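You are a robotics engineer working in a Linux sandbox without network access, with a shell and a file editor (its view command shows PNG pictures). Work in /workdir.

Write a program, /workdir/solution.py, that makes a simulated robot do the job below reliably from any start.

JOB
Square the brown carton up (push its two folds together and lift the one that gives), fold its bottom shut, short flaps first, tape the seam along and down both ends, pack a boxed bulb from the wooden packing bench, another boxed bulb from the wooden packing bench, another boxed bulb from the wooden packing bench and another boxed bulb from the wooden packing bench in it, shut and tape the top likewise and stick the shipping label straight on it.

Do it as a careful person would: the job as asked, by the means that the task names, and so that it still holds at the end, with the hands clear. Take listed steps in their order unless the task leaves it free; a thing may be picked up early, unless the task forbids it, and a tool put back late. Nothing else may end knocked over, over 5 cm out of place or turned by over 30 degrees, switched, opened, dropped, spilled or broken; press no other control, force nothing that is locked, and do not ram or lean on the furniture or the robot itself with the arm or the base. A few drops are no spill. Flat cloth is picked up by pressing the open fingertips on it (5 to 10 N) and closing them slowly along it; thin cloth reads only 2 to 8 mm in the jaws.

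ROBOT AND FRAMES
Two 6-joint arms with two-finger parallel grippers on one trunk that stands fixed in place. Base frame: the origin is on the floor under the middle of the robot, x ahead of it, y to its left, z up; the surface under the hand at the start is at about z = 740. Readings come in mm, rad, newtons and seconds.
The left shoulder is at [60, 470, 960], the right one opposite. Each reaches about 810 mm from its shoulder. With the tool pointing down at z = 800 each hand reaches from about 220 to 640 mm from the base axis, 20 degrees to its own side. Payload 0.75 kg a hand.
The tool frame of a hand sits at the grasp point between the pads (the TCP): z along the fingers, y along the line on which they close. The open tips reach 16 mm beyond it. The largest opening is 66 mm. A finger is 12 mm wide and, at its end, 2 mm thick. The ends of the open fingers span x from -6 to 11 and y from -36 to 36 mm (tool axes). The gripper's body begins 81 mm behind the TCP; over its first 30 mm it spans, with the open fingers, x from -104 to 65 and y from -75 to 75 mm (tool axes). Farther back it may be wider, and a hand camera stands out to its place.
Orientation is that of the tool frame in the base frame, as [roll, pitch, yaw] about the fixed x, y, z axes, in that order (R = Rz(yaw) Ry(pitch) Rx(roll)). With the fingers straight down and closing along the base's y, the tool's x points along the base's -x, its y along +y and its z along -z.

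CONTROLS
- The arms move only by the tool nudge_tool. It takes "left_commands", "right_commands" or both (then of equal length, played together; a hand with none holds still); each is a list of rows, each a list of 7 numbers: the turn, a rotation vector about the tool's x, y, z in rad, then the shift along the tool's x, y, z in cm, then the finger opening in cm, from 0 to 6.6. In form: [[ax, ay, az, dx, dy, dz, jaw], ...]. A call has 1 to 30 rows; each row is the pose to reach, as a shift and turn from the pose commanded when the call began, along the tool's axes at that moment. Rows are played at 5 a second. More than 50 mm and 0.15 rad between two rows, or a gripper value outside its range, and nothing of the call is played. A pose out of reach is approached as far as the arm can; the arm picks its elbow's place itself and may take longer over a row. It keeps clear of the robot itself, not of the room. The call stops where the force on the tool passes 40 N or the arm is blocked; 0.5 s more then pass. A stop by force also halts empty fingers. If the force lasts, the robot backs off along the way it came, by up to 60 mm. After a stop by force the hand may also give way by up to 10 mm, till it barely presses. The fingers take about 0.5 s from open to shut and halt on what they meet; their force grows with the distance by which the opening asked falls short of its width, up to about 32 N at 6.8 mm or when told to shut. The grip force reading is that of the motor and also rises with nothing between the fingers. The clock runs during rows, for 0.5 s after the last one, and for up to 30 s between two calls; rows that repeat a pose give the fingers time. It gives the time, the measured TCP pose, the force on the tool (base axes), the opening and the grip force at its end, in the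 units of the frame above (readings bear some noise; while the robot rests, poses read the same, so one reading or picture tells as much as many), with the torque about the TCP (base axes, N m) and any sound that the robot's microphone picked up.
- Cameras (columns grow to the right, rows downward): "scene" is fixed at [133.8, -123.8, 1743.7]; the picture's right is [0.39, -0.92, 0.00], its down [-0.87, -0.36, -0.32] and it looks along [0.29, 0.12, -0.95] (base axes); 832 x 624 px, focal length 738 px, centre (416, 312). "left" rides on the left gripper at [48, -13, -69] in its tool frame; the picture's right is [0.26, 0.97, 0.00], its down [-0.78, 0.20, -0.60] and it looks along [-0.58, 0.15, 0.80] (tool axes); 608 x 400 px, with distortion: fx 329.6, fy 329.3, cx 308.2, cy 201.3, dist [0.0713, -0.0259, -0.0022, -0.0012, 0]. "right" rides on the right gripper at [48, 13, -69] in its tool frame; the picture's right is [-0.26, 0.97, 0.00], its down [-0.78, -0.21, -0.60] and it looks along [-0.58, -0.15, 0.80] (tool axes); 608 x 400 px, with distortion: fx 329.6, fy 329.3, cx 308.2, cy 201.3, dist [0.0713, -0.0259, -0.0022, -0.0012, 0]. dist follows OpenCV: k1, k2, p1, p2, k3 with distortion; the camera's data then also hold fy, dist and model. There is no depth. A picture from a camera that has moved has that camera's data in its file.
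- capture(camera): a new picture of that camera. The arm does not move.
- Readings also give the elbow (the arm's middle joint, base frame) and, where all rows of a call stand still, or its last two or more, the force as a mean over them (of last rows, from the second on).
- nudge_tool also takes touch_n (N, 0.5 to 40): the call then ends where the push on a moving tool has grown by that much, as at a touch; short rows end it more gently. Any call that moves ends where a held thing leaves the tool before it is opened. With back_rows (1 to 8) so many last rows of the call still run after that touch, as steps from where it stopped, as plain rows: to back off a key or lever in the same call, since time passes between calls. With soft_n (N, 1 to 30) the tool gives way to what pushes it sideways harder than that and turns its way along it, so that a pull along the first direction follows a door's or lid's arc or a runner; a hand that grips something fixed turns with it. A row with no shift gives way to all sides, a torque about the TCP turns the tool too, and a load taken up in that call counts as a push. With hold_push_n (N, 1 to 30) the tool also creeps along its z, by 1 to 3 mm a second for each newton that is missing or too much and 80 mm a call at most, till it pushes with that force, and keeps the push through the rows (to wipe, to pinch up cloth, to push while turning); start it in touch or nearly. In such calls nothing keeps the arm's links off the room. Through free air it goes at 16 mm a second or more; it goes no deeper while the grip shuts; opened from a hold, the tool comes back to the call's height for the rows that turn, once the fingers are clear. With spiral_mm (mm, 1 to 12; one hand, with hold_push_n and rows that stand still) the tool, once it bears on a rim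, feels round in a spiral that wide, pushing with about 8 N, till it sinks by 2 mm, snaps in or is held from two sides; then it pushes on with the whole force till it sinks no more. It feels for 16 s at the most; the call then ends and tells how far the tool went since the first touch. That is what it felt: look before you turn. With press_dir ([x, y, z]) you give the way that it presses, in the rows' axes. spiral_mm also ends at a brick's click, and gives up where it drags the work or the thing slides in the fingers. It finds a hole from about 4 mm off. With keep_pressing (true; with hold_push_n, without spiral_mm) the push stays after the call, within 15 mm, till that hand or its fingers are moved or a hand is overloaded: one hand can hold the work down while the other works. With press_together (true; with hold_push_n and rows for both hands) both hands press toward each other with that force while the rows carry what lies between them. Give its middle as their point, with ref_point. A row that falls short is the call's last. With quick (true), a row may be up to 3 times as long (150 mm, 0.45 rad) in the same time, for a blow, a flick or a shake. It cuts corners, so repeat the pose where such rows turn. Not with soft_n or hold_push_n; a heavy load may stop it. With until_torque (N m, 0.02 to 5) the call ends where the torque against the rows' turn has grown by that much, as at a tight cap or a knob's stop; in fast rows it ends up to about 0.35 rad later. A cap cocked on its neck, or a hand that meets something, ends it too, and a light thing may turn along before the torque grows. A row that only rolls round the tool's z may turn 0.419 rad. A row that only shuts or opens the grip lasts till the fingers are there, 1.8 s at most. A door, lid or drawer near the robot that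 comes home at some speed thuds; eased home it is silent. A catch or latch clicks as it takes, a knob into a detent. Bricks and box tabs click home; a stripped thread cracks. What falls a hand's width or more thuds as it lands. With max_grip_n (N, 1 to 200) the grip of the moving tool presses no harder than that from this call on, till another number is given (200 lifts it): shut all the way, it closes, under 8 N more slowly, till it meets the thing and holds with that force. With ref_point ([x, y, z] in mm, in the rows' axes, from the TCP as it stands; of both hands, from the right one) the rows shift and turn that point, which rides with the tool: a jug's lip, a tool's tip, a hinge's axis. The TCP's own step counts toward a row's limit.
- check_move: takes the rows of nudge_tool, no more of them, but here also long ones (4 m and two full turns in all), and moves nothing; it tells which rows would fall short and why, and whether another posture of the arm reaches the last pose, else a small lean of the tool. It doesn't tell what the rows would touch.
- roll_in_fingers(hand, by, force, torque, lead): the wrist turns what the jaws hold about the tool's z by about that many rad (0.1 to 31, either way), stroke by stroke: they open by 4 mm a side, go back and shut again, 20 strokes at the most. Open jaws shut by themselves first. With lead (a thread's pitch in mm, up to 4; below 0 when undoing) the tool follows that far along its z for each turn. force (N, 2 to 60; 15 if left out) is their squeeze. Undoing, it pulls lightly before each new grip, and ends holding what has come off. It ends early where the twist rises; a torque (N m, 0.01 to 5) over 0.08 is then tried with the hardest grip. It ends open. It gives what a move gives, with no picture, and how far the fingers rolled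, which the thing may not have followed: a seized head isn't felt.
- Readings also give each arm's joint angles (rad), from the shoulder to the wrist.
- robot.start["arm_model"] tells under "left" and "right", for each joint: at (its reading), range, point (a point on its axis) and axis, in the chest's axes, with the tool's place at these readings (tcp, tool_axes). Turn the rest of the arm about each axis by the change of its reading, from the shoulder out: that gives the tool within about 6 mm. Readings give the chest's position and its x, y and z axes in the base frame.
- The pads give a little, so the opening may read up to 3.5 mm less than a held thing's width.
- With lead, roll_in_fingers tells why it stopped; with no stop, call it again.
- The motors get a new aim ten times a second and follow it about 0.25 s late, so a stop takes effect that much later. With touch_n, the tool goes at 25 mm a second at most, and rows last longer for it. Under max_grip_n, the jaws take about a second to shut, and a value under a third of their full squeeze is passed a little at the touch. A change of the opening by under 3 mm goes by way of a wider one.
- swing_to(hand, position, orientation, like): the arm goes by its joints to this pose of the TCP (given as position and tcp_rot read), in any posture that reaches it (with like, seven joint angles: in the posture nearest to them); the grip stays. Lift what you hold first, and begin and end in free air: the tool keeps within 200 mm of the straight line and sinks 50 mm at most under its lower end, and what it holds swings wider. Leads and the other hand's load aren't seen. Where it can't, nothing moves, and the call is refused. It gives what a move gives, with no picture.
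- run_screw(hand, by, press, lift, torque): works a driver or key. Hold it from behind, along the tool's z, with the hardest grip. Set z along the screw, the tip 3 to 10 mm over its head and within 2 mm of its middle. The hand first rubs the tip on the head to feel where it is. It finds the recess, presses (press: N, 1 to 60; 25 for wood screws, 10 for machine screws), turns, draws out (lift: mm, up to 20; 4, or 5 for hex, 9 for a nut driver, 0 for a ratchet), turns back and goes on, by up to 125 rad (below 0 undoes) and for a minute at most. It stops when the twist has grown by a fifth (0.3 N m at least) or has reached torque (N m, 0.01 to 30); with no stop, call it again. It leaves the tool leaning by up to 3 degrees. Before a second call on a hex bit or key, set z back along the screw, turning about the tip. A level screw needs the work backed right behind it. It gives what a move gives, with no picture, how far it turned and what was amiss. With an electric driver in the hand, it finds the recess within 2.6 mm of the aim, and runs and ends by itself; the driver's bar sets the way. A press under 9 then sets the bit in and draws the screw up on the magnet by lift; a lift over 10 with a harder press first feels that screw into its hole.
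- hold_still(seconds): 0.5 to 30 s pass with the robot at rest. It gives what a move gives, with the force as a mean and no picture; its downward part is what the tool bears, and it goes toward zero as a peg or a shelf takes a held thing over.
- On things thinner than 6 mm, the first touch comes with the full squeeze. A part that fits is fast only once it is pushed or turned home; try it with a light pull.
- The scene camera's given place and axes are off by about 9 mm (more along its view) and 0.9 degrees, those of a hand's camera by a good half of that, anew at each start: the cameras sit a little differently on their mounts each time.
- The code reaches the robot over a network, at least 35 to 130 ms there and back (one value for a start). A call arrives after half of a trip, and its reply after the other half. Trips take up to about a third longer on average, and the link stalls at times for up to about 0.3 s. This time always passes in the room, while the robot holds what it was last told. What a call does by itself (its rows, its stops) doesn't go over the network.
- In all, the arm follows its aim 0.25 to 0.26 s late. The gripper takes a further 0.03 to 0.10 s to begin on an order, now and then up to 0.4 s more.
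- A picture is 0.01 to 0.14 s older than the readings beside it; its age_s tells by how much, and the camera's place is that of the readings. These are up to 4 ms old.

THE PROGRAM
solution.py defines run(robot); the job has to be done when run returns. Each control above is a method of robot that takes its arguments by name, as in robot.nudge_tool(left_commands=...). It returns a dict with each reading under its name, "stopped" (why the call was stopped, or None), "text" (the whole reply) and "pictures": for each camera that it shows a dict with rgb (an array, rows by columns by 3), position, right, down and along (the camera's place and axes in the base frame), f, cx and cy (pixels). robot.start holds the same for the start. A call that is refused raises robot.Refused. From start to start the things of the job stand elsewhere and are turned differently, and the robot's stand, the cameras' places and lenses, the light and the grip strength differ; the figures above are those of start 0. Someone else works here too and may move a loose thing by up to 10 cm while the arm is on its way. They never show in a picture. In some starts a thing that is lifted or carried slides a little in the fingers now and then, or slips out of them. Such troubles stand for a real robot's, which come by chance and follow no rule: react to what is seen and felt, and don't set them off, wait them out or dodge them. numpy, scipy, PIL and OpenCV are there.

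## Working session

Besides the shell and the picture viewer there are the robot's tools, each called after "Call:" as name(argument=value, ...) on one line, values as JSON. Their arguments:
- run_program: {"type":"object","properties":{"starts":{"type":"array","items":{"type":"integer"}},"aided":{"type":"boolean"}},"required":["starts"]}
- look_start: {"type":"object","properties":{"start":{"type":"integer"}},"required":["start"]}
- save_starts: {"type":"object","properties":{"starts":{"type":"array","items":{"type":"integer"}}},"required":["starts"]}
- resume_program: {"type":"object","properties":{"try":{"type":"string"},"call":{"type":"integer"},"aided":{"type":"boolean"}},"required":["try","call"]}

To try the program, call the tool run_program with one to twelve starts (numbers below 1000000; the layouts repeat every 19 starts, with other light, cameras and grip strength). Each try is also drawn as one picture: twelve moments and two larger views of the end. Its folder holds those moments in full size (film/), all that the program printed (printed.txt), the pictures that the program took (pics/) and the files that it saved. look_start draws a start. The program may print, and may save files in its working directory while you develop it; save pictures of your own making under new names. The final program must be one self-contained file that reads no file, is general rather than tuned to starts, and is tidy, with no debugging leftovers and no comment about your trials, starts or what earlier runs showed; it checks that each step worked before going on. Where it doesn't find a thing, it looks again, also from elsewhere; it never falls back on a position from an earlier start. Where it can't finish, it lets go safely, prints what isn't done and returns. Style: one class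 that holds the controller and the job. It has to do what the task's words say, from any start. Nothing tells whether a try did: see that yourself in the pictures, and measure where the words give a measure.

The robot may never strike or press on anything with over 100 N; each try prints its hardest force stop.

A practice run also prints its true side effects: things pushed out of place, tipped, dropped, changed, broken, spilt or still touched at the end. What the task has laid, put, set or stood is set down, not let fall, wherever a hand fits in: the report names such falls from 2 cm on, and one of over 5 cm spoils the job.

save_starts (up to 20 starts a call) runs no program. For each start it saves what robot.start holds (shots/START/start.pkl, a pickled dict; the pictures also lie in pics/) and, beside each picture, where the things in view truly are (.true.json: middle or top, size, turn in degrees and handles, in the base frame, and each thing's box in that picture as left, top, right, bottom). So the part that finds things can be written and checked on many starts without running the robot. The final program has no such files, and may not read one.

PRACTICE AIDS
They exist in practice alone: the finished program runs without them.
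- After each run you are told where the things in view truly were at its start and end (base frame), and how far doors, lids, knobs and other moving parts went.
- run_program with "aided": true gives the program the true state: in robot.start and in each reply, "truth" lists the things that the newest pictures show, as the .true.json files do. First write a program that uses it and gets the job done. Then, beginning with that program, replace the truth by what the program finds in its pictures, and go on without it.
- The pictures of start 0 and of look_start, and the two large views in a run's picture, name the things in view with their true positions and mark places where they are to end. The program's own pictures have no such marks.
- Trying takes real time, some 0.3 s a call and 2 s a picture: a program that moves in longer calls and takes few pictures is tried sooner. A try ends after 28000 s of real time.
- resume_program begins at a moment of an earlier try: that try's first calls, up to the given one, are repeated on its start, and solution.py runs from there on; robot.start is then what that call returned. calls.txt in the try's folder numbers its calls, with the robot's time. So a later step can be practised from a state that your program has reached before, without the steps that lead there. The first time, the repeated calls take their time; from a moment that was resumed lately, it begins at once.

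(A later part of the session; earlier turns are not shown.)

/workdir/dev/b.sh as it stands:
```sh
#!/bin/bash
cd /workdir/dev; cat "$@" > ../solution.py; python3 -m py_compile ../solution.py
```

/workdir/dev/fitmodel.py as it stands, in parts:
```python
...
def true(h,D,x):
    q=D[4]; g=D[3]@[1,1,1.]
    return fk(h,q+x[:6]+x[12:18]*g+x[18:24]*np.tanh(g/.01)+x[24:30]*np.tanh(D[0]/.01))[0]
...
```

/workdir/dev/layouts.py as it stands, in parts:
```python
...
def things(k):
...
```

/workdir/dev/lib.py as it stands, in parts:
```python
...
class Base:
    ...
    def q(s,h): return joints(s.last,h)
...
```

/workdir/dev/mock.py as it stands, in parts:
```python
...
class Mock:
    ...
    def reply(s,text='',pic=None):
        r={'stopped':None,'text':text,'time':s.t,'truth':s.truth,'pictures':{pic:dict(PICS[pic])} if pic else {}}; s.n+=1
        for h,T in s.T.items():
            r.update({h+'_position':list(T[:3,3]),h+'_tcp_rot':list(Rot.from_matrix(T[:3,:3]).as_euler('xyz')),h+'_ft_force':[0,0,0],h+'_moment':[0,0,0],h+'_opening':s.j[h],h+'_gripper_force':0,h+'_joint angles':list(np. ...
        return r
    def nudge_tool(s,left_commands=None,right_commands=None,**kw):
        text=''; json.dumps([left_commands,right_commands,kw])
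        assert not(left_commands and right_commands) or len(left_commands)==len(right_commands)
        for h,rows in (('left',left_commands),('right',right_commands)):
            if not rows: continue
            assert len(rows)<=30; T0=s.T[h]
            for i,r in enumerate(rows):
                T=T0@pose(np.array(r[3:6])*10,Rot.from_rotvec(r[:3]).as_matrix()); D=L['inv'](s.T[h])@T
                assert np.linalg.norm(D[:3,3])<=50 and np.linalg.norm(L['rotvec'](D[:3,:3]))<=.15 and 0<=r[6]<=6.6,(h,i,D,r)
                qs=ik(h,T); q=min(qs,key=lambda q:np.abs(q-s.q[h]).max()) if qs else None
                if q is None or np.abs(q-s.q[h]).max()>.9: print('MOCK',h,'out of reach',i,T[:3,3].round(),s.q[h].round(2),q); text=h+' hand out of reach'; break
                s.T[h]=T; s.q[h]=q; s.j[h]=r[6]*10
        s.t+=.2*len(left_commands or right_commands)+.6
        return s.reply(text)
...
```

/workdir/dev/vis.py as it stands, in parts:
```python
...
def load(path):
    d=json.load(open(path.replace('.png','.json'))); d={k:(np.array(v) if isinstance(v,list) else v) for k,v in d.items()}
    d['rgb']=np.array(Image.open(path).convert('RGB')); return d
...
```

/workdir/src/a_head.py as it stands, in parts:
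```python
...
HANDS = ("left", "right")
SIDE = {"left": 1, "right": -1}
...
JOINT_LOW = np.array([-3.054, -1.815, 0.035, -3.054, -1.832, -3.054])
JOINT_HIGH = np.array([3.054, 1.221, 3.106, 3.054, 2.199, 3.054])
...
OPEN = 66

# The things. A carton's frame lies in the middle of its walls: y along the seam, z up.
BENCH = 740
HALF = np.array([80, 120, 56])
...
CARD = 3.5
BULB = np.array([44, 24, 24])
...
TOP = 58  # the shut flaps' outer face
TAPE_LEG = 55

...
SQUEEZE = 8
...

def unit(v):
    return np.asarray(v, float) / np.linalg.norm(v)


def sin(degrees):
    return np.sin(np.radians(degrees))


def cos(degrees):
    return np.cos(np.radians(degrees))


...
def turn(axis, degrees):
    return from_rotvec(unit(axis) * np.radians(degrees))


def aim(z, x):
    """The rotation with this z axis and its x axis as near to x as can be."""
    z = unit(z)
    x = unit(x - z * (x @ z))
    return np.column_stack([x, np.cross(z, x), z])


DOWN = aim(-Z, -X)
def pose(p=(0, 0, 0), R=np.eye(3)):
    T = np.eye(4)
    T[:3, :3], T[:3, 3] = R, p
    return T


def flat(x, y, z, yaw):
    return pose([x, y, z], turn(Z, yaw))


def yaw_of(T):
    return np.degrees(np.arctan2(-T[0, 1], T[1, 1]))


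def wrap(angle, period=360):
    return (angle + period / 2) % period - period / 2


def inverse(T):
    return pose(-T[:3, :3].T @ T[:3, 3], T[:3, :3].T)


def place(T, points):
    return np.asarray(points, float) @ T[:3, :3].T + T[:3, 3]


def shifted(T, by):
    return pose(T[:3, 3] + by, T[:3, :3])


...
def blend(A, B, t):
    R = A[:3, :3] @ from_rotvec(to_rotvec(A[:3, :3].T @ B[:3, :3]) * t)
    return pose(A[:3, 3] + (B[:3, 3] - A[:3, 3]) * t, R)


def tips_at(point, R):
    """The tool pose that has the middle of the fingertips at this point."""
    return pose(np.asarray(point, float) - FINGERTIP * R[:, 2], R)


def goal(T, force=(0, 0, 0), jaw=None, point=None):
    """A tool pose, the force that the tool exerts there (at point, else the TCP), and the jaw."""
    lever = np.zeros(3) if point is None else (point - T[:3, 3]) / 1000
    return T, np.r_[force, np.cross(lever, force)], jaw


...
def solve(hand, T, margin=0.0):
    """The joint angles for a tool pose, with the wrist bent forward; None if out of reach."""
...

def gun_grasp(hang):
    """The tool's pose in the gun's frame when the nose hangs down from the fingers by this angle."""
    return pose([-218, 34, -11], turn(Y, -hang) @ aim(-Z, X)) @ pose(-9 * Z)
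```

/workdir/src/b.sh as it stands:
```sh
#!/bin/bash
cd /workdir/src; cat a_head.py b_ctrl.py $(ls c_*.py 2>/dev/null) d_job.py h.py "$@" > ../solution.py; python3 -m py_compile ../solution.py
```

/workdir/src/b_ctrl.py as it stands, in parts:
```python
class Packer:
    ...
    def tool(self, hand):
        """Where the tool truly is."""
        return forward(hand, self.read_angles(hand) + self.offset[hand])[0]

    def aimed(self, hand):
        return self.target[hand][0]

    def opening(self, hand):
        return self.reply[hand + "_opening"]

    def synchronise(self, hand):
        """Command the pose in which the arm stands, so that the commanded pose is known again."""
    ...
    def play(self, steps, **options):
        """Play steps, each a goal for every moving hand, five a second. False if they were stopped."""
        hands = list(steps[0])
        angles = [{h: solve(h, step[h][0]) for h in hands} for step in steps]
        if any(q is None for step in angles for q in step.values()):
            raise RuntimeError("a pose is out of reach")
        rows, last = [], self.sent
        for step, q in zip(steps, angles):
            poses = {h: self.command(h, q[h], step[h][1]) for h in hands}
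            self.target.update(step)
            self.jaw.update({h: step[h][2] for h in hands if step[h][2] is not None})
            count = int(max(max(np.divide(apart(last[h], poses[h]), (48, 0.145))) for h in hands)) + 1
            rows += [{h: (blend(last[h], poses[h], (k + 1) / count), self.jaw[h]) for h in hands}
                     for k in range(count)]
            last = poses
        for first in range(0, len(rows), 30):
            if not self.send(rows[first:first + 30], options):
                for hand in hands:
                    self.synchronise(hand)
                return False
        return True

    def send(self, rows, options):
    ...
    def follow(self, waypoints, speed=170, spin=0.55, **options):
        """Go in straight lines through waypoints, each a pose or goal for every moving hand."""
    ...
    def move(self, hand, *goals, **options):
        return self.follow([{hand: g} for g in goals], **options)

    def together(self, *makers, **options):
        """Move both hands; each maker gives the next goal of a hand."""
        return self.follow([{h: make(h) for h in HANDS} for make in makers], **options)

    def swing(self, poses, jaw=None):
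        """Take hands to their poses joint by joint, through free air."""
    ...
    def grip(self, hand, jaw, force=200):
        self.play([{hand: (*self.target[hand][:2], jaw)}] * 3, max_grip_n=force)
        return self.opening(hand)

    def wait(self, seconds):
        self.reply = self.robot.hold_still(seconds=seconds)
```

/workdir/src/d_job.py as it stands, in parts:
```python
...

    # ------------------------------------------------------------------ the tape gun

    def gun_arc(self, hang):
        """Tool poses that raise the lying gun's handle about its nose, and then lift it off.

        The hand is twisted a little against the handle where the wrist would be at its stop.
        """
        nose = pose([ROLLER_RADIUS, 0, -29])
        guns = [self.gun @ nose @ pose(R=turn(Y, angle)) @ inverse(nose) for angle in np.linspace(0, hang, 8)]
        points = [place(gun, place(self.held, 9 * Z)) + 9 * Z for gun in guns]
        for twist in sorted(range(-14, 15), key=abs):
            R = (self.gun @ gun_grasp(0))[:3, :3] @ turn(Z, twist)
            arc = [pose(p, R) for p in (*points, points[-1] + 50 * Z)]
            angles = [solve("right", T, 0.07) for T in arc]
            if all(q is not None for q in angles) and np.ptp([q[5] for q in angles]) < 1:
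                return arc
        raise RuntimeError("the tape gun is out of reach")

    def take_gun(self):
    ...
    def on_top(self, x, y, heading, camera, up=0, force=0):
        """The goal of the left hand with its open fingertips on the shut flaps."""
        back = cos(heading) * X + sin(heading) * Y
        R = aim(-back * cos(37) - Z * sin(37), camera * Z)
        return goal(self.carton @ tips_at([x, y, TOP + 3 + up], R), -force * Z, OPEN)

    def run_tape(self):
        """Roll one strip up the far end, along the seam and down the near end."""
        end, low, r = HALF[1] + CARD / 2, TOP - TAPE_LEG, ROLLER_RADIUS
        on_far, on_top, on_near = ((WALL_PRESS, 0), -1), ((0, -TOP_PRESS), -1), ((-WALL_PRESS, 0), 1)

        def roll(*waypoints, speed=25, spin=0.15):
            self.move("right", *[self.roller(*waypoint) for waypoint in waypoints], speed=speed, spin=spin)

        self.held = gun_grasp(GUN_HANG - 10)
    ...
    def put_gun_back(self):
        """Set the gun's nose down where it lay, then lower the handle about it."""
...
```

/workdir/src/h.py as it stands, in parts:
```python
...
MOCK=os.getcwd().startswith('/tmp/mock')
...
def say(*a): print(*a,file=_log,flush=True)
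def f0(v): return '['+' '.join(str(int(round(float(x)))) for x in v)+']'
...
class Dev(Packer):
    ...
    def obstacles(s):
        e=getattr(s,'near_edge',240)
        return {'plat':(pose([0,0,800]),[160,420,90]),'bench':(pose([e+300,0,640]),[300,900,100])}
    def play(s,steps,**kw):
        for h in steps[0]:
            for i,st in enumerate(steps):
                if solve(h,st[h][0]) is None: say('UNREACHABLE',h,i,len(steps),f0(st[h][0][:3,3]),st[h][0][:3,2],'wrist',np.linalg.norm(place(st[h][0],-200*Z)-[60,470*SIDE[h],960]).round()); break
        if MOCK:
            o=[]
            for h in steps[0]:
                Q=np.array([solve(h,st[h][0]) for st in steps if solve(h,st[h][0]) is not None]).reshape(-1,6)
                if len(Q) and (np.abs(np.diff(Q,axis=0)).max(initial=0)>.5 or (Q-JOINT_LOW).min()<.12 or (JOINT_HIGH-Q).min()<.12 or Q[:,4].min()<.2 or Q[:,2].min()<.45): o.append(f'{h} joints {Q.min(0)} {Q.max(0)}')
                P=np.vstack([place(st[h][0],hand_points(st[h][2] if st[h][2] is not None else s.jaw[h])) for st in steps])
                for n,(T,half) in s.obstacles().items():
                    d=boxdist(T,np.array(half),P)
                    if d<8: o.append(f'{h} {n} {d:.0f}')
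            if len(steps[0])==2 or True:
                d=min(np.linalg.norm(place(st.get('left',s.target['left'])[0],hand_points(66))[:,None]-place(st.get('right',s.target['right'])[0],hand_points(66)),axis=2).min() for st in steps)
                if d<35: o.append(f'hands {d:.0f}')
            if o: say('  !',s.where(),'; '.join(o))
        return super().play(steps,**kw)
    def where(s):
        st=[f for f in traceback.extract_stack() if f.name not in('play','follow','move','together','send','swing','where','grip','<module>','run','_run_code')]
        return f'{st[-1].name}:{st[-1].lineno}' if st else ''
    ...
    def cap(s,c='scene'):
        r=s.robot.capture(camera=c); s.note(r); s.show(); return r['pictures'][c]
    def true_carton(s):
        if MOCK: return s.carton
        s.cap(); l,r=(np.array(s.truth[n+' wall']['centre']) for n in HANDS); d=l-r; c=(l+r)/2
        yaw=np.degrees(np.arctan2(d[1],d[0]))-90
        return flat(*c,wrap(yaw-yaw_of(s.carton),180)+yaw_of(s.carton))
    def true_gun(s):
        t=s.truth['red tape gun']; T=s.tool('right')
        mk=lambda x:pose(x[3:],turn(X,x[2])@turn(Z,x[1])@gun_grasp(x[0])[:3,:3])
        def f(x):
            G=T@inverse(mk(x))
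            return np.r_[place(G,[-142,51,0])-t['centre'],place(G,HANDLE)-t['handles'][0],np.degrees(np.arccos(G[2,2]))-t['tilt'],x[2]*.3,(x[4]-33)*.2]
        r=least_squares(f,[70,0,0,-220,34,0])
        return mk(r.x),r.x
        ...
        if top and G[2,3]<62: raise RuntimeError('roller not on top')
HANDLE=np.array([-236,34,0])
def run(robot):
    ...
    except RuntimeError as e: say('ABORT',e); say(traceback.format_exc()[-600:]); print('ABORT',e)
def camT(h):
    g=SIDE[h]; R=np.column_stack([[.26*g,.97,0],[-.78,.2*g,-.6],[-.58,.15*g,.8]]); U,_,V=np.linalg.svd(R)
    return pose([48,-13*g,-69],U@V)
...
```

```bash
cd /workdir; cat runs/019*/log.txt | cut -c1-140 | tail -22; echo; cat runs/037*/log.txt | cut -c1-150 | grep -v "^t" | tail -32; python3 -c "
import json
for t in json.load(open('shots/10/pics/000_scene.true.json'))['things']:
    if t['name'] in ('shipping label','label feeder','brown carton left wall','brown carton inside','brown carton left top flap') : print(t)"
```

```text
t75.6 l p[288 164 777] e[1 -3 5] F[2 0 1] j66.0
t77.8 l p[288 165 774] e[1 -2 2] F[0 1 3] j47.9
t81.9 l p[350 376 790] e[3 -4 4] F[0 -0 0] j47.9
t83.6 l p[348 376 770] e[0 0 0] F[2 -2 -1] j47.6
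   STOP stopped in row 1 (left hand): the force on the tool changed by as much as was as
t85.1 l p[348 377 770] e[-0 0 0] F[1 -0 -3] j62.6
t86.4 l p[342 380 863] e[-4 0 -3] F[0 0 -2] j62.6
t90.2 l p[382 118 783] e[-3 5 4] F[-2 0 1] j0.0
t91.7 l p[383 117 762] e[-3 4 5] F[-1 0 2] j0.0
== squeeze
t93.2 l p[382 100 760] e[-2 6 4] F[-2 2 2] j0.0
t93.2 r p[381 -329 756] e[-4 -2 -2] F[-2 -1 -1] j0.0
t95.6 l p[381 94 761] e[16 28 -5] F[-1 17 3] j0.0
t95.6 r p[382 -323 758] e[2 -24 -4] F[-2 -16 1] j0.0
   T: carton[393, -38, 742] y-90 t0
t97.5 l p[382 94 761] e[20 33 -7] F[-2 20 2] j0.0
t97.5 r p[381 -322 770] e[2 -30 -11] F[-1 -19 -2] j0.0
   T: carton[393, -38, 742] y-91 t0 lw=7
t98.7 l p[383 94 761] e[27 42 -9] F[-2 24 2] j0.0
t98.7 r p[382 -322 771] e[5 -39 -11] F[-0 -24 -0] j0.0
   T: carton[395, -37, 742] y-91 t0
t100.0 l p[383 94 761] e[27 42 -9] F[-2 24 4] j0.0

   T: bbf=0 carton[295, -12, 876] y-87 t90 fbf=1 label[575, 215, 815] y-90 t0 lbf=0 ltf=1 lw=86 rbf=0 rtf=0
== [376.5 -14.5 876. ] 2.591866705235006
   T: bbf=-1 carton[299, -19, 876] y-87 t90 fbf=-2 ftf=0 lbf=99 lw=88 rbf=95
   T: carton[295, -19, 876] y-87 t90 fbf=16 lbf=89 rbf=85
   T: carton[301, -18, 876] y-87 t90 fbf=59 lbf=93 rbf=90
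   T: carton[302, -18, 876] y-86 t90 fbf=67 lbf=89
   T: fbf=45 lbf=93 rbf=89
   T: carton[306, -8, 876] y-89 t90 fbf=35 lbf=88 rbf=82
== [388.5 -10.5 876. ] 0.7073193685442618
   T: carton[309, -8, 876] y-89 t90 lbf=98 rbf=94
   T: bbf=18 carton[312, -9, 876] y-89 t90 lbf=89 rbf=87
   T: bbf=66 carton[308, -9, 876] y-89 t90 lbf=94 rbf=90
   T: bbf=73 carton[306, -9, 876] y-89 t90 lbf=90
   T: bbf=45 carton[305, -9, 876] y-89 t90 lbf=94
   T: bbf=40 carton[303, -9, 876] y-89 t90 lbf=86 lw=90 rbf=86
== [384.5  -8.  876. ] 0.7044208113800892
   T: btf=-1 ftf=2
   T: bbf=90 fbf=90 ftf=1 lbf=90 rbf=90
   T: btf=0 carton[304, -9, 876] y-89 t90 fbf=52
== [385.5  -8.  876. ] 0.7044208113800892
   T: btf=2 carton[306, -9, 876] y-89 t90 fbf=90
   T: bbf=89 carton[307, -9, 876] y-89 t90 ftf=-2
== [389.  -8. 876.] 0.4696270196896535
{'name': 'brown carton inside', 'top': [340.0, -40.0, 823.0], 'size': [228.0, 148.0], 'yaw': -90.0}
{'name': 'shipping label', 'centre': [575.0, 215.0, 815.0], 'size': [76.0, 114.0, 0.0], 'yaw': -90.0, 'tilt': 0, 'foot_top_z': [814.0, 816.0], 'box': [328, 149, 404, 232]}
{'name': 'label feeder', 'centre': [601.0, 215.0, 777.0], 'size': [120.0, 118.0, 75.0], 'yaw': -90.0, 'tilt': 0, 'foot_top_z': [740.0, 815.0], 'box': [323, 131, 423, 235]}
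{'name': 'brown carton left wall', 'centre': [390.0, 0.0, 748.0], 'moves': 'turns', 'axis': [-1.0, 0.0, 0.0], 'pivot': [390.0, -80.0, 749.0], 'now': 2.0, 'shut_open': [90.0, 0.0], 'box': [401, 314, 467, 386]}
{'name': 'brown carton left top flap', 'centre': [482.0, 0.0, 748.0], 'handles': [[515.0, 0.0, 748.0]], 'moves': 'turns', 'axis': [0.0, 1.0, -0.03], 'pivot': [442.0, 0.0, 748.0], 'now': 0.0, 'shut_open': [90.0, 0.0], 'box': [427, 266, 538, 328]}
```

```bash
cd /workdir/src && python3 - <<'E'
a=open('a_head.py').read()
a=a.replace('''# The things.''','''# Where the hand cameras sit on the tools; the pictures' data give the same.
CAMERA_AT = np.array([48, -13, -69])
CAMERA_AXES = np.array([[0.26, 0.97, 0], [-0.78, 0.2, -0.6], [-0.58, 0.15, 0.8]])

# The things.''')
a=a.replace("TAPE_LEG = 55","FLOOR = -50  # the inner face of the shut bottom\nTAPE_LEG = 55")
a=a.replace("def unit(v):",'''class Mishap(Exception):
    """A step did not go as it should."""


def unit(v):''')
a=a.replace("def gun_grasp(hang):",'''def camera_on(hand):
    """The pose of a hand's camera in its tool frame."""
    mirror = np.array([1, SIDE[hand], 1])
    return pose(CAMERA_AT * mirror, aim(CAMERA_AXES[2] * mirror, CAMERA_AXES[0] * mirror * SIDE[hand]))


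def viewpoint(hand, eye, target):
    """A tool pose in reach that puts the camera at eye, looking at target, as level as can be."""
    level = aim(target - eye, np.cross(Z, target - eye))
    for roll in sorted(range(-180, 180, 15), key=abs):
        T = pose(eye, level @ turn(Z, roll)) @ inverse(camera_on(hand))
        if solve(hand, T, 0.1) is not None:
            return T
    raise Mishap("a viewpoint is out of reach")


def bulb_grasp(lean, back):
    """The tool's pose in a bulb's frame: leaning along the bulb, and back from its middle that way."""
    return pose([-back, 0, BULB[2] - 7], aim(X * sin(lean) - Z * cos(lean), X))


def gun_grasp(hang):''')
open('a_head.py','w').write(a)
b=open('b_ctrl.py').read().replace("RuntimeError","Mishap")
b=b.replace(" five a second. False if they were stopped."," five a second.")
b=b.replace('''                return False
        return True
''','''                raise Mishap("the arm was stopped")
''')
open('b_ctrl.py','w').write(b)
d=open('d_job.py').read().replace("RuntimeError","Mishap")
gun=d[d.index("    # ------------------------------------------------------------------ the tape gun"):]
open('f_tape.py','w').write(gun)
open('d_job.py','w').write('''    # ------------------------------------------------------------------ places on the bench

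    def park(self, *hands):
        self.swing({h: pose([300, 420 * SIDE[h], 1000], DOWN) for h in hands or HANDS})

    def watch(self, target, hands=HANDS):
        """Draw the hands back to either side, their cameras on the target."""
        self.swing({h: viewpoint(h, np.r_[target[:2] + [-50, 370 * SIDE[h]], 1100], target) for h in hands}, OPEN)

    def work_spot(self, height):
        """Where both hands reach all round the carton."""
        return flat(0.5 * self.near_edge + 258, 15, self.bench + height, 0)

    def station(self, height):
        """Where the gun can reach down both ends of the carton."""
        return flat(0.55 * self.near_edge + 228, -215, self.bench + height, 46)

    # ------------------------------------------------------------------ the bulbs

    def bulb_grasps(self, bulb, leans):
        """The ways in reach to take a bulb, plainest first: the tool's pose and its hold on the bulb."""
        ways = []
        for lean, back in leans:
            for twist in (0, 180, 12, -12, 192, 168):
                grasp = bulb @ pose(R=turn(Z, twist)) @ bulb_grasp(lean, back)
                if all(solve("left", shifted(grasp, up * Z), 0.08) is not None for up in (0, 75)):
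                    cost = lean + 2 * abs(wrap(twist, 180)) + 5 * grasp[1, 0] + 5 * grasp[0, 0]
                    ways.append((cost, grasp, bulb_grasp(lean, back)))
        if not ways:
            raise Mishap("a bulb is out of reach")
        return min(ways, key=lambda way: way[0])[1:]

    def pick_bulb(self, index, leans):
        grasp, hold = self.bulb_grasps(self.bulbs[index], leans)
        self.swing({"left": shifted(grasp, 75 * Z)}, OPEN)
        self.move("left", grasp, speed=90)
        if not 42 < self.grip("left", 0, 8) < 52:
            raise Mishap("the bulb is not in the fingers")
        self.move("left", shifted(grasp, 75 * Z), speed=120)
        return hold

    def set_aside(self, index):
        """Move a bulb to a row at the bench's left end, out of the carton's way."""
        others = [bulb for k, bulb in enumerate(self.bulbs) if k != index]
        slots = [flat(self.near_edge + x, self.left_end - 55, self.bulbs[index][2, 3], 90) for x in range(40, 300, 4)]
        outlines = np.vstack([place(bulb, BULB * [[u, v, 0] for u in (-1, 0, 1) for v in (-1, 1)]) for bulb in others])
        free = [slot for slot in slots if (np.abs(place(inverse(slot), outlines))[:, :2] > [54, 49]).any(1).all()]
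        if not free:
            raise Mishap("there is no room for a bulb")
        hold = self.pick_bulb(index, [(lean, lean / 2) for lean in range(0, 36, 7)])
        down = free[0] @ pose(R=turn(Z, 180)) @ hold
        self.swing({"left": shifted(down, 75 * Z)})
        self.move("left", shifted(down, 12 * Z), speed=120)
        self.move("left", down, speed=30)
        self.grip("left", 62)
        self.move("left", shifted(down, 75 * Z))
        self.bulbs[index] = free[0]

    def pack_bulb(self, index, end, side):
        """Set a bulb down in one quarter of the carton, the hand tilted to stay between the flaps."""
        tilt = 15
        hold = self.pick_bulb(index, [(20 if end < 0 else 0, 8)])
        rest = FLOOR + BULB[2] * (cos(tilt) + sin(tilt))

        def inside(y, z, lean=0):
            R = turn(X, -lean) @ turn(Y, -side * tilt) @ turn(Z, end * 90)
            return self.carton @ pose([side * 32, y, z], R) @ hold

        way = [inside(50, 195, 15), inside(end * 54, 85), inside(end * 54, rest + 12)]
        self.move("left", shifted(self.aimed("left"), 150 * Z))
        self.swing({"left": way[0]})
        self.move("left", *way[1:], speed=80)
        self.move("left", inside(end * 54, rest - 1), speed=30)
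        self.grip("left", OPEN)
        self.move("left", *way[::-1], speed=100)
        self.move("left", shifted(way[0], 150 * Y))

    # ------------------------------------------------------------------ squaring the carton up

    def on_fold(self, hand, blank, gap=0, force=0, up=0):
        """The goal of a hand whose shut fingertips stand on the bench against its fold of the blank."""
        side = SIDE[hand]
        R = aim([0, -sin(42), -cos(42)], X) if hand == "left" else aim([0, sin(12), -cos(12)], -X)
        push = [0, -side * force, -1.5 * (gap == up == 0)]
        return goal(blank @ tips_at([0, side * (2 * HALF[0] + 43 + gap), 1 + up], R), blank[:3, :3] @ push, 0)

    def square(self):
        """Take the blank between its folds, slide it into the clear, and raise it to a tube."""
        lying = self.blank
        blank = flat(self.near_edge + 145, min(90, self.left_end - 250) - 200, self.bench, 0)

        def folds(blank, gap=0, force=0, up=0):
            return lambda h: self.on_fold(h, blank, gap, force, up)

        def raised(angle, force):
            """The right hand's goal at the fold that swings up about the lower layer's crease."""
            R = turn(Y, -np.interp(angle, [30, 85], [0, 28])) @ turn(X, np.interp(angle, [20, 85], [12, -18])) @ DOWN
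            fold = np.array([0, -40 - 160 * cos(angle), 7 + 160 * sin(angle)])
            return goal(blank @ pose(fold - R @ [0, 7, 4], R), force, 0)

        def across(angle):
            force = np.interp(angle, [0, 12, 40, 90], [18, 18, 10, 8])
            force = force * unit([0, 240 + 160 * cos(angle), -160 * sin(angle)])
            return {"left": self.on_fold("left", blank, force=force[1]), "right": raised(angle, force - Z)}

        self.swing({h: folds(lying, 16, up=90)(h)[0] for h in HANDS}, 0)
        self.together(folds(lying, 16, up=12), speed=100)
        self.together(folds(lying, 14), folds(lying), folds(lying, force=6), speed=25)
        self.together(folds(blank, force=6), speed=60, spin=0.15)
        self.together(folds(blank, force=17))
        self.note_state()
        self.follow([across(angle) for angle in (3, 6, 10, 15)], speed=20)
        self.note_state()
        self.follow([across(angle) for angle in range(20, 91, 10)], speed=45)
        self.follow([{"left": self.on_fold("left", blank), "right": raised(92, [0, 4, -10])}])
        self.move("left", self.on_fold("left", blank, 30, up=10), self.on_fold("left", blank, 100, up=130), speed=90)
        self.note_state()
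        self.move("right", *[raised(angle, [0, 3, np.interp(angle, [90, 130], [-10, -6])])
                             for angle in range(100, 131, 10)], speed=50)
        self.wait(3)
        self.note_state()
        self.move("right", *[raised(angle, [0, 0, -2]) for angle in range(120, 69, -10)], speed=60)
        self.move("right", shifted(self.aimed("right"), [0, -60, 50]))
        self.carton = blank @ pose([0, 80, HALF[0] + 2], turn(Y, -90))

    # ------------------------------------------------------------------ moving the carton

    def on_end_wall(self, hand, carton, hold, gap=0, force=0):
        """The goal of a hand whose open fingertips press on its end wall of the carton."""
        spot, lean, pitch = hold
        out = SIDE[hand] * Y
        R = aim(-out * cos(pitch) - lean * sin(pitch), -lean)
        point = spot + out * (HALF[1] + CARD / 2 + 6 * sin(pitch) + gap)
        return goal(carton @ tips_at(point, R), carton[:3, :3] @ -out * force, OPEN)

    def carry(self, path, hold):
        """Clamp the carton between the hands by its end walls and take it along a path of poses."""
        def hands(carton, gap=0, force=0, up=0):
            return lambda h: self.on_end_wall(h, shifted(carton, up * Z), hold, gap, force)

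        self.swing({h: hands(path[0], 35, up=70)(h)[0] for h in HANDS}, jaw=OPEN)
        self.together(hands(path[0], 20))
        self.together(hands(path[0], 2), hands(path[0], 0, SQUEEZE), speed=40)
        self.together(*[hands(carton, 0, SQUEEZE) for carton in path[1:-1]], speed=100, spin=0.45)
        self.together(hands(path[-1], 0, SQUEEZE, -2), hands(path[-1], 0, 0, -1), hands(path[-1], 15), speed=30)
        self.together(hands(path[-1], 20), hands(path[-1], 35, up=70))
        self.carton = path[-1]

    def shift_carton(self, to):
        start = self.carton
        path = [shifted(blend(start, to, t), 14 * Z) for t in np.linspace(0, 1, 5)]
        self.carry([start, *path, to], (10 * Z, Z, 55))

    def roll_carton(self, below, above):
        """Give the carton a quarter turn away from the robot, in the air, to the work spot.

        below and above tell how far it extends from its middle along its own z.
        """
        start = self.carton
        corners = np.array([[x, 0, z] for x in (-HALF[0] - 2, HALF[0] + 2) for z in (-below, above)])
        level = flat(0, 0, 0, yaw_of(start))[:3, :3].T @ start[:3, :3]
        end = self.work_spot(0) @ pose(R=turn(Y, 90) @ level)

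        def standing(t, clearance):
            carton = blend(start, end, t)
            return shifted(carton, (self.bench + clearance - place(carton, corners)[:, 2].min()) * Z)

        lean = level.T @ unit(Z - X)
        self.carry([start, *[standing(t, 18) for t in np.linspace(0, 1, 10)], standing(1, 0)], (20 * lean, lean, 40))

    # ------------------------------------------------------------------ the flaps

    def at_rim(self, hand, tip, far, roll=0, pitch=25, push=(0, 0, 0), jaw=OPEN):
        """The goal with one fingertip at tip (x, outward, above the short flaps' crease).

        The other finger lies on the carton's far (1) or near (-1) side of it, or rolled over it.
        """
        along = np.array([0, -SIDE[hand] * cos(pitch), -sin(pitch)])
        Q = turn(along, far * SIDE[hand] * roll)
        middle = np.array([tip[0], SIDE[hand] * tip[1], tip[2] + HALF[2] - 4]) + Q @ X * far * jaw / 2
        return goal(self.carton @ tips_at(middle, Q @ aim(along, Z)), self.carton[:3, :3] @ push, jaw)

    def crease_flap(self, far):
        """Hold both short flaps down with one finger each and wrap a long flap over with the others."""
        def both(tip, roll=0, down=0, jaw=OPEN):
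            return {h: self.at_rim(h, tip, far, roll, push=(0, 0, -down), jaw=jaw) for h in HANDS}

        def folding(angle):
            r = np.interp(angle, [30, 110], [62, 38])
            tip = far * 48, HALF[1] - r * sin(angle) + 4 * cos(angle), r * cos(angle) + 3 * sin(angle)
            return both(tip, down=np.interp(angle, [60, 110], [0, 4]))

        def wrapping(roll, jaw=OPEN):
            return both((far * (42 - roll / 5), 82, 8 * sin(roll) - 10), roll, 4, jaw)

        self.swing({h: g[0] for h, g in both((far * 48, 185, 85)).items()}, OPEN)
        if far < 0:
            self.follow([both((far * 48, 145, 55))])
            self.follow([folding(angle) for angle in range(0, 111, 10)], speed=60)
        else:
            self.follow([both((far * 48, 170, 55)), both((far * 48, 82, 30)), both((far * 46, 82, -8), down=4)], speed=80)
        self.note_state()
        self.follow([wrapping(25), wrapping(50)], spin=0.5)
        self.play([wrapping(min(54 + 4.2 * k, 92), 61 - 5 * (k // 2)) for k in range(18)], max_grip_n=12)
        self.wait(5)
        self.note_state()
        self.play([wrapping(92, jaw) for jaw in np.repeat((30, 42, 54, OPEN), 2)], max_grip_n=200)
        self.follow([both((far * 22, 86, 24), 92), both((far * 22, 175, 36), 92), both((far * 22, 190, 70), 45)], speed=100)

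    def press_flaps(self):
        """Press both long flaps flat for a while, so that they stay well over."""
        def pressing(hand, angle):
            far, r = -SIDE[hand], np.interp(angle, [30, 90], [62, 50])
            tip = far * (82 - r * sin(angle) + 3 * cos(angle)), 4, 4 + r * cos(angle) + 2 * sin(angle)
            force = np.interp(angle, [30, 60, 80, 90], [0, 5, 6, 10])
            return self.at_rim(hand, tip, far, pitch=45, push=-force * np.array([far * cos(angle), 0, sin(angle)]))

        def over(x, y):
            return lambda h: self.at_rim(h, (-SIDE[h] * x, y, 110), -SIDE[h], pitch=45)

        self.swing({h: over(75, 150)(h)[0] for h in HANDS}, OPEN)
        self.together(over(75, 4), lambda h: pressing(h, 10))
        self.follow([{h: pressing(h, angle) for h in HANDS} for angle in range(20, 91, 10)], speed=50)
        self.wait(5)
        self.note_state()
        self.together(lambda h: pressing(h, 60), over(55, 10), over(55, 150), speed=120)

    def spread_flaps(self):
        """Bend the long flaps outward, so that the hand fits in between them."""
        def inside(x, z, out=0, force=0):
            def make(hand):
                side = SIDE[hand]
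                R = aim([0, -side * cos(50), -sin(50)], -Z)
                return goal(self.carton @ tips_at([side * x, side * out, z], R), self.carton[:3, 0] * side * force, 0)
            return make

        self.swing({h: inside(55, 175, 120)(h)[0] for h in HANDS}, 0)
        self.together(inside(55, 165), inside(55, 120))
        self.together(*[inside(HALF[0] + 62 * sin(angle) - 5 * cos(angle), HALF[2] + 62 * cos(angle) + 3 * sin(angle),
                               force=angle / 30) for angle in range(0, 56, 11)], speed=50)
        self.wait(3)
        self.note_state()
        self.together(inside(95, 122), inside(70, 170), inside(60, 180, 120), speed=100)

''')
open('b.sh','w').write('''#!/bin/bash
cd /workdir/src; cat a_head.py $(ls a_[i-z]*.py 2>/dev/null) b_ctrl.py $(ls c_*.py 2>/dev/null) d_job.py f_tape.py $(ls g_*.py 2>/dev/null) h.py "$@" > ../solution.py; python3 -m py_compile ../solution.py
''')
t=open('f_tape.py').read()
t=t.replace('''    def run_tape(self):''','''    def hold_flaps(self):
        """Press both long flaps down with the left hand's open fingertips astride the seam."""
        self.swing({"left": self.on_top(0, 70, 90, -1, 90)[0]}, OPEN)
        self.move("left", self.on_top(0, 70, 90, -1), self.on_top(0, 70, 90, -1, force=13), speed=45)

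    def run_tape(self):''')
open('f_tape.py','w').write(t)
h=open('h.py').read().replace("RuntimeError","Mishap")
h=h[:h.index("def camT(h):")]
i=h.index("    def true_carton"); j=h.index("    def true_gun")
h=h[:i]+'''    def true_carton(s,caps=('scene',)):
        if MOCK: return s.carton
        W={}
        for c in caps:
            s.cap(c); W.update({t['name']:t for t in s.tr if t['name'].endswith(' wall')})
        obs=np.array([t[k] for t in W.values() for k in ('centre','pivot') if k in t]); C=s.carton
        M=np.array([[x,y,0] for x in (-80,0,80) for y in (-120,0,120) if x or y],float)
        mk=lambda x:pose(C[:3,3]+[x[0],x[1],0],turn(Z,x[2])@C[:3,:3])
        f=lambda x:np.linalg.norm(obs[:,None]-place(mk(x),M),axis=2).min(1)
        r=min((least_squares(f,[a,b,0]) for a in (-40,0,40) for b in (-40,0,40)),key=lambda r:r.cost+1e-3*np.abs(r.x).sum())
        if len(caps)>1: say('   carton',f0(mk(r.x)[:3,3]),round(yaw_of(mk(r.x)),1),'moved',r.x.round(1),'z',obs[:,2].mean().round(1),'res',f(r.x).max().round(1),list(n.split()[2] for n in W))
        return mk(r.x)
    def find_carton(s,*a,hands=HANDS):
        s.watch(s.carton[:3,3],hands); s.carton=s.true_carton(('scene',*hands))
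    def note_state(s):
        if not MOCK: say('  ',s.where(),' | '.join(f"{h[0]} e{f0(s.tool(h)[:3,3]-s.aimed(h)[:3,3])} F{f0(s.reply[h+'_ft_force'])} j{s.opening(h)}" for h in HANDS)); s.cap()
    def view(s,h,eye,target): s.swing({h:viewpoint(h,np.array(eye,float),np.array(target,float))},OPEN); return s.cap(h)
    def setup(s,k,off=None):
        L={}; exec(open('/workdir/dev/layouts.py').read().replace("__name__=='__main__'","0"),L); o,b=L['things'](k)
        lw=o.get('left wall',o.get('back wall')); yaw=np.degrees(np.arctan2(-lw['axis'][1],-lw['axis'][0]))
        s.blank=flat(*lw['centre'][:2],740,yaw)@pose([0,-120 if 'left wall' in o else 80,0]); s.bench=740
        s.bulbs=[flat(*t['centre'],t['yaw']) for t in b]; t=o['shipping label']; s.label=flat(*t['centre'],t['yaw']+90)
        dx,dy=SHIFT.get(k,(0,0)); s.near_edge=240+dx; s.left_end=330+dy; s.dy=dy
        s.gun=flat(424+dx,-548+dy,769,5)@pose([142,-51,0])
        if off: s.offset={h:np.array(v)/1e3 for h,v in zip(HANDS,off)}
        for h in HANDS: s.synchronise(h)
'''+h[j:]
h=h.replace("HANDLE=np.array","SHIFT={10:(0,100),1:(50,-50),5:(50,50),14:(50,50),8:(50,65),13:(50,37),3:(50,50),11:(50,50),2:(30,-50),16:(30,-30),17:(30,-30),12:(30,20),9:(30,20)}\nHANDLE=np.array")
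h=h.replace("return {'plat':(pose([0,0,800]),[160,420,90]),'bench':(pose([e+300,0,640]),[300,900,100])}","""o={'plat':(pose([0,0,800]),[160,420,90])}
        if hasattr(s,'label'):
            o['feeder']=(s.label@pose([14,0,-38]),[72,60,38]); o['leaflet']=(pose([e+305+50+5,-190+s.dy,873],turn(Y,19.7)),[5,210,143])
            fn=[f.name for f in traceback.extract_stack()]
            if 'swing' in fn or 'square' in fn or 'carry' in fn:
                for k,b in enumerate(s.bulbs): o[f'bulb{k}']=(b,BULB)
                if s.load['right'] is None: o['roll']=(s.gun@pose([-101,60,0]),[50,50,29]); o['handle']=(s.gun@pose([-231,34,0]),[64,11,14])
            if 'swing' in fn and hasattr(s,'carton'): o['carton']=(s.carton,[82,122,getattr(s,'ext',136)])
        return o""")
h=h.replace("'swing','where','grip'","'swing','where','note_state','grip'").replace("if d<8: o.append","if d<10: o.append")
h=h.replace("(Q-JOINT_LOW).min()<.12 or (JOINT_HIGH-Q).min()<.12 or Q[:,4].min()<.2 or Q[:,2].min()<.45","(Q-JOINT_LOW).min()<.06 or (JOINT_HIGH-Q).min()<.06 or Q[:,4].min()<.15 or Q[:,2].min()<.45")
open('h.py','w').write(h)
E
cat > t1.py <<'E'
def go(s):
    k=int(os.environ.get('K',10)); s.QUIET=True
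    s.setup(k,None if MOCK else ([14,3,1,-45,-2,-21],[-10,0,0,19,9,-3]))
    s.watch(np.array([400,0,760.]))
    for c in (*HANDS,'scene'): s.cap(c)
    for i in np.argsort([-b[1,3] for b in s.bulbs]): s.set_aside(i)
    s.watch(s.blank[:3,3])
    for c in (*HANDS,'scene'): s.cap(c)
    say('== square',s.reply['time']); s.square(); s.find_carton()
    say('== tip',s.reply['time']); s.roll_carton(136,136); s.find_carton()
    say('== shut',s.reply['time'])
    for far in (-1,1): s.crease_flap(far); s.find_carton()
    s.press_flaps(); s.ext=100; s.find_carton()
    if not MOCK: return
    s.shift_carton(s.station(136)); s.find_carton(); s.hold_flaps(); s.take_gun(); s.ext=58; s.run_tape(); s.put_gun_back(); s.find_carton()
    s.shift_carton(s.work_spot(136)); s.find_carton()
    s.roll_carton(136,58); s.ext=136; s.find_carton(); s.roll_carton(136,58); s.carton=s.work_spot(58); s.find_carton()
    s.spread_flaps(); s.find_carton()
    for i,(e,sd) in enumerate(((-1,1),(-1,-1),(1,1),(1,-1))): s.pack_bulb(i,e,sd); s.bulbs[i]=pose()
    s.find_carton()
    for far in (-1,1): s.crease_flap(far); s.find_carton()
    s.press_flaps(); s.ext=100; s.find_carton()
    s.shift_carton(s.station(58)); s.find_carton(); s.hold_flaps(); s.take_gun(); s.ext=58; s.run_tape(); s.put_gun_back(); s.find_carton()
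E
./b.sh t1.py; python3 ../dev/mock.py 10 | cut -c1-170
```

```text
ABORT the bulb is not in the fingers
Traceback (most recent call last):
  File "solution.py", line 805, in run
    try: go(s)
         ~~^^^
  File "solution.py", line 812, in go
    for i in np.argsort([-b[1,3] for b in s.bulbs]): s.set_aside(i)
                                                     ~~~~~~~~~~~^^^
  File "solution.py", line 374, in set_aside
    hold = self.pick_bulb(index, [(lean, lean / 2) for lean in range(0, 36, 7)])
  File "solution.py", line 362, in pick_bulb
    raise Mishap("the bulb is not in the fingers")
s.Mishap: the bulb is not in the fingers

ABORT the bulb is not in the fingers
mock done 9 calls 16 s
```

```bash
cd /workdir/src && python3 - <<'E'
m=open('../dev/mock.py').read()
m=m.replace("s.T[h]=T; s.q[h]=q; s.j[h]=r[6]*10","s.T[h]=T; s.q[h]=q; s.lim=kw.get('max_grip_n',getattr(s,'lim',200)); s.j[h]=max(r[6]*10,47.7*(s.lim==8 and h=='left'))")
open('../dev/mock.py','w').write(m)
E
./b.sh t1.py; python3 ../dev/mock.py 10 | cut -c1-170
```

```text
== square 86.80000000000001
== tip 140.4
  ! carry:468 left joints [ 0.36  0.18  1.6   1.05  0.45 -3.04] [0.78 0.58 2.31 2.76 1.43 2.92]; right joints [ 0.42  0.14  1.54  1.06  0.54 -3.04] [0.61 0.61 2.45 2.57 1
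MOCK left out of reach 3 [362.  98. 919.] [0.75 0.23 2.24 2.34 0.5  2.92] [ 0.72  0.2   2.2  -1.08 -0.47  0.1 ]
MOCK right out of reach 3 [ 364. -144.  916.] [0.62 0.17 2.35 2.2  0.59 2.95] [ 0.6   0.14  2.3  -1.17 -0.55  0.1 ]
   >> right hand out of reach
ABORT the arm was stopped
^^^^^^^^^^^^^^^^^^^^^^^^^^^^^^^^^^^^^^^^^^^^^
  File "solution.py", line 306, in together
    return self.follow([{h: make(h) for h in HANDS} for make in makers], **options)
           ~~~~~~~~~~~^^^^^^^^^^^^^^^^^^^^^^^^^^^^^^^^^^^^^^^^^^^^^^^^^^^^^^^^^^^^^
  File "solution.py", line 299, in follow
    return self.play(steps, **options)
           ~~~~~~~~~^^^^^^^^^^^^^^^^^^
  File "solution.py", line 744, in play
    return super().play(steps,**kw)
           ~~~~~~~~~~~~^^^^^^^^^^^^
  File "solution.py", line 275, in play
    raise Mishap("the arm was stopped")
s.Mishap: the arm was stopped

ABORT the arm was stopped
mock done 70 calls 166 s
```

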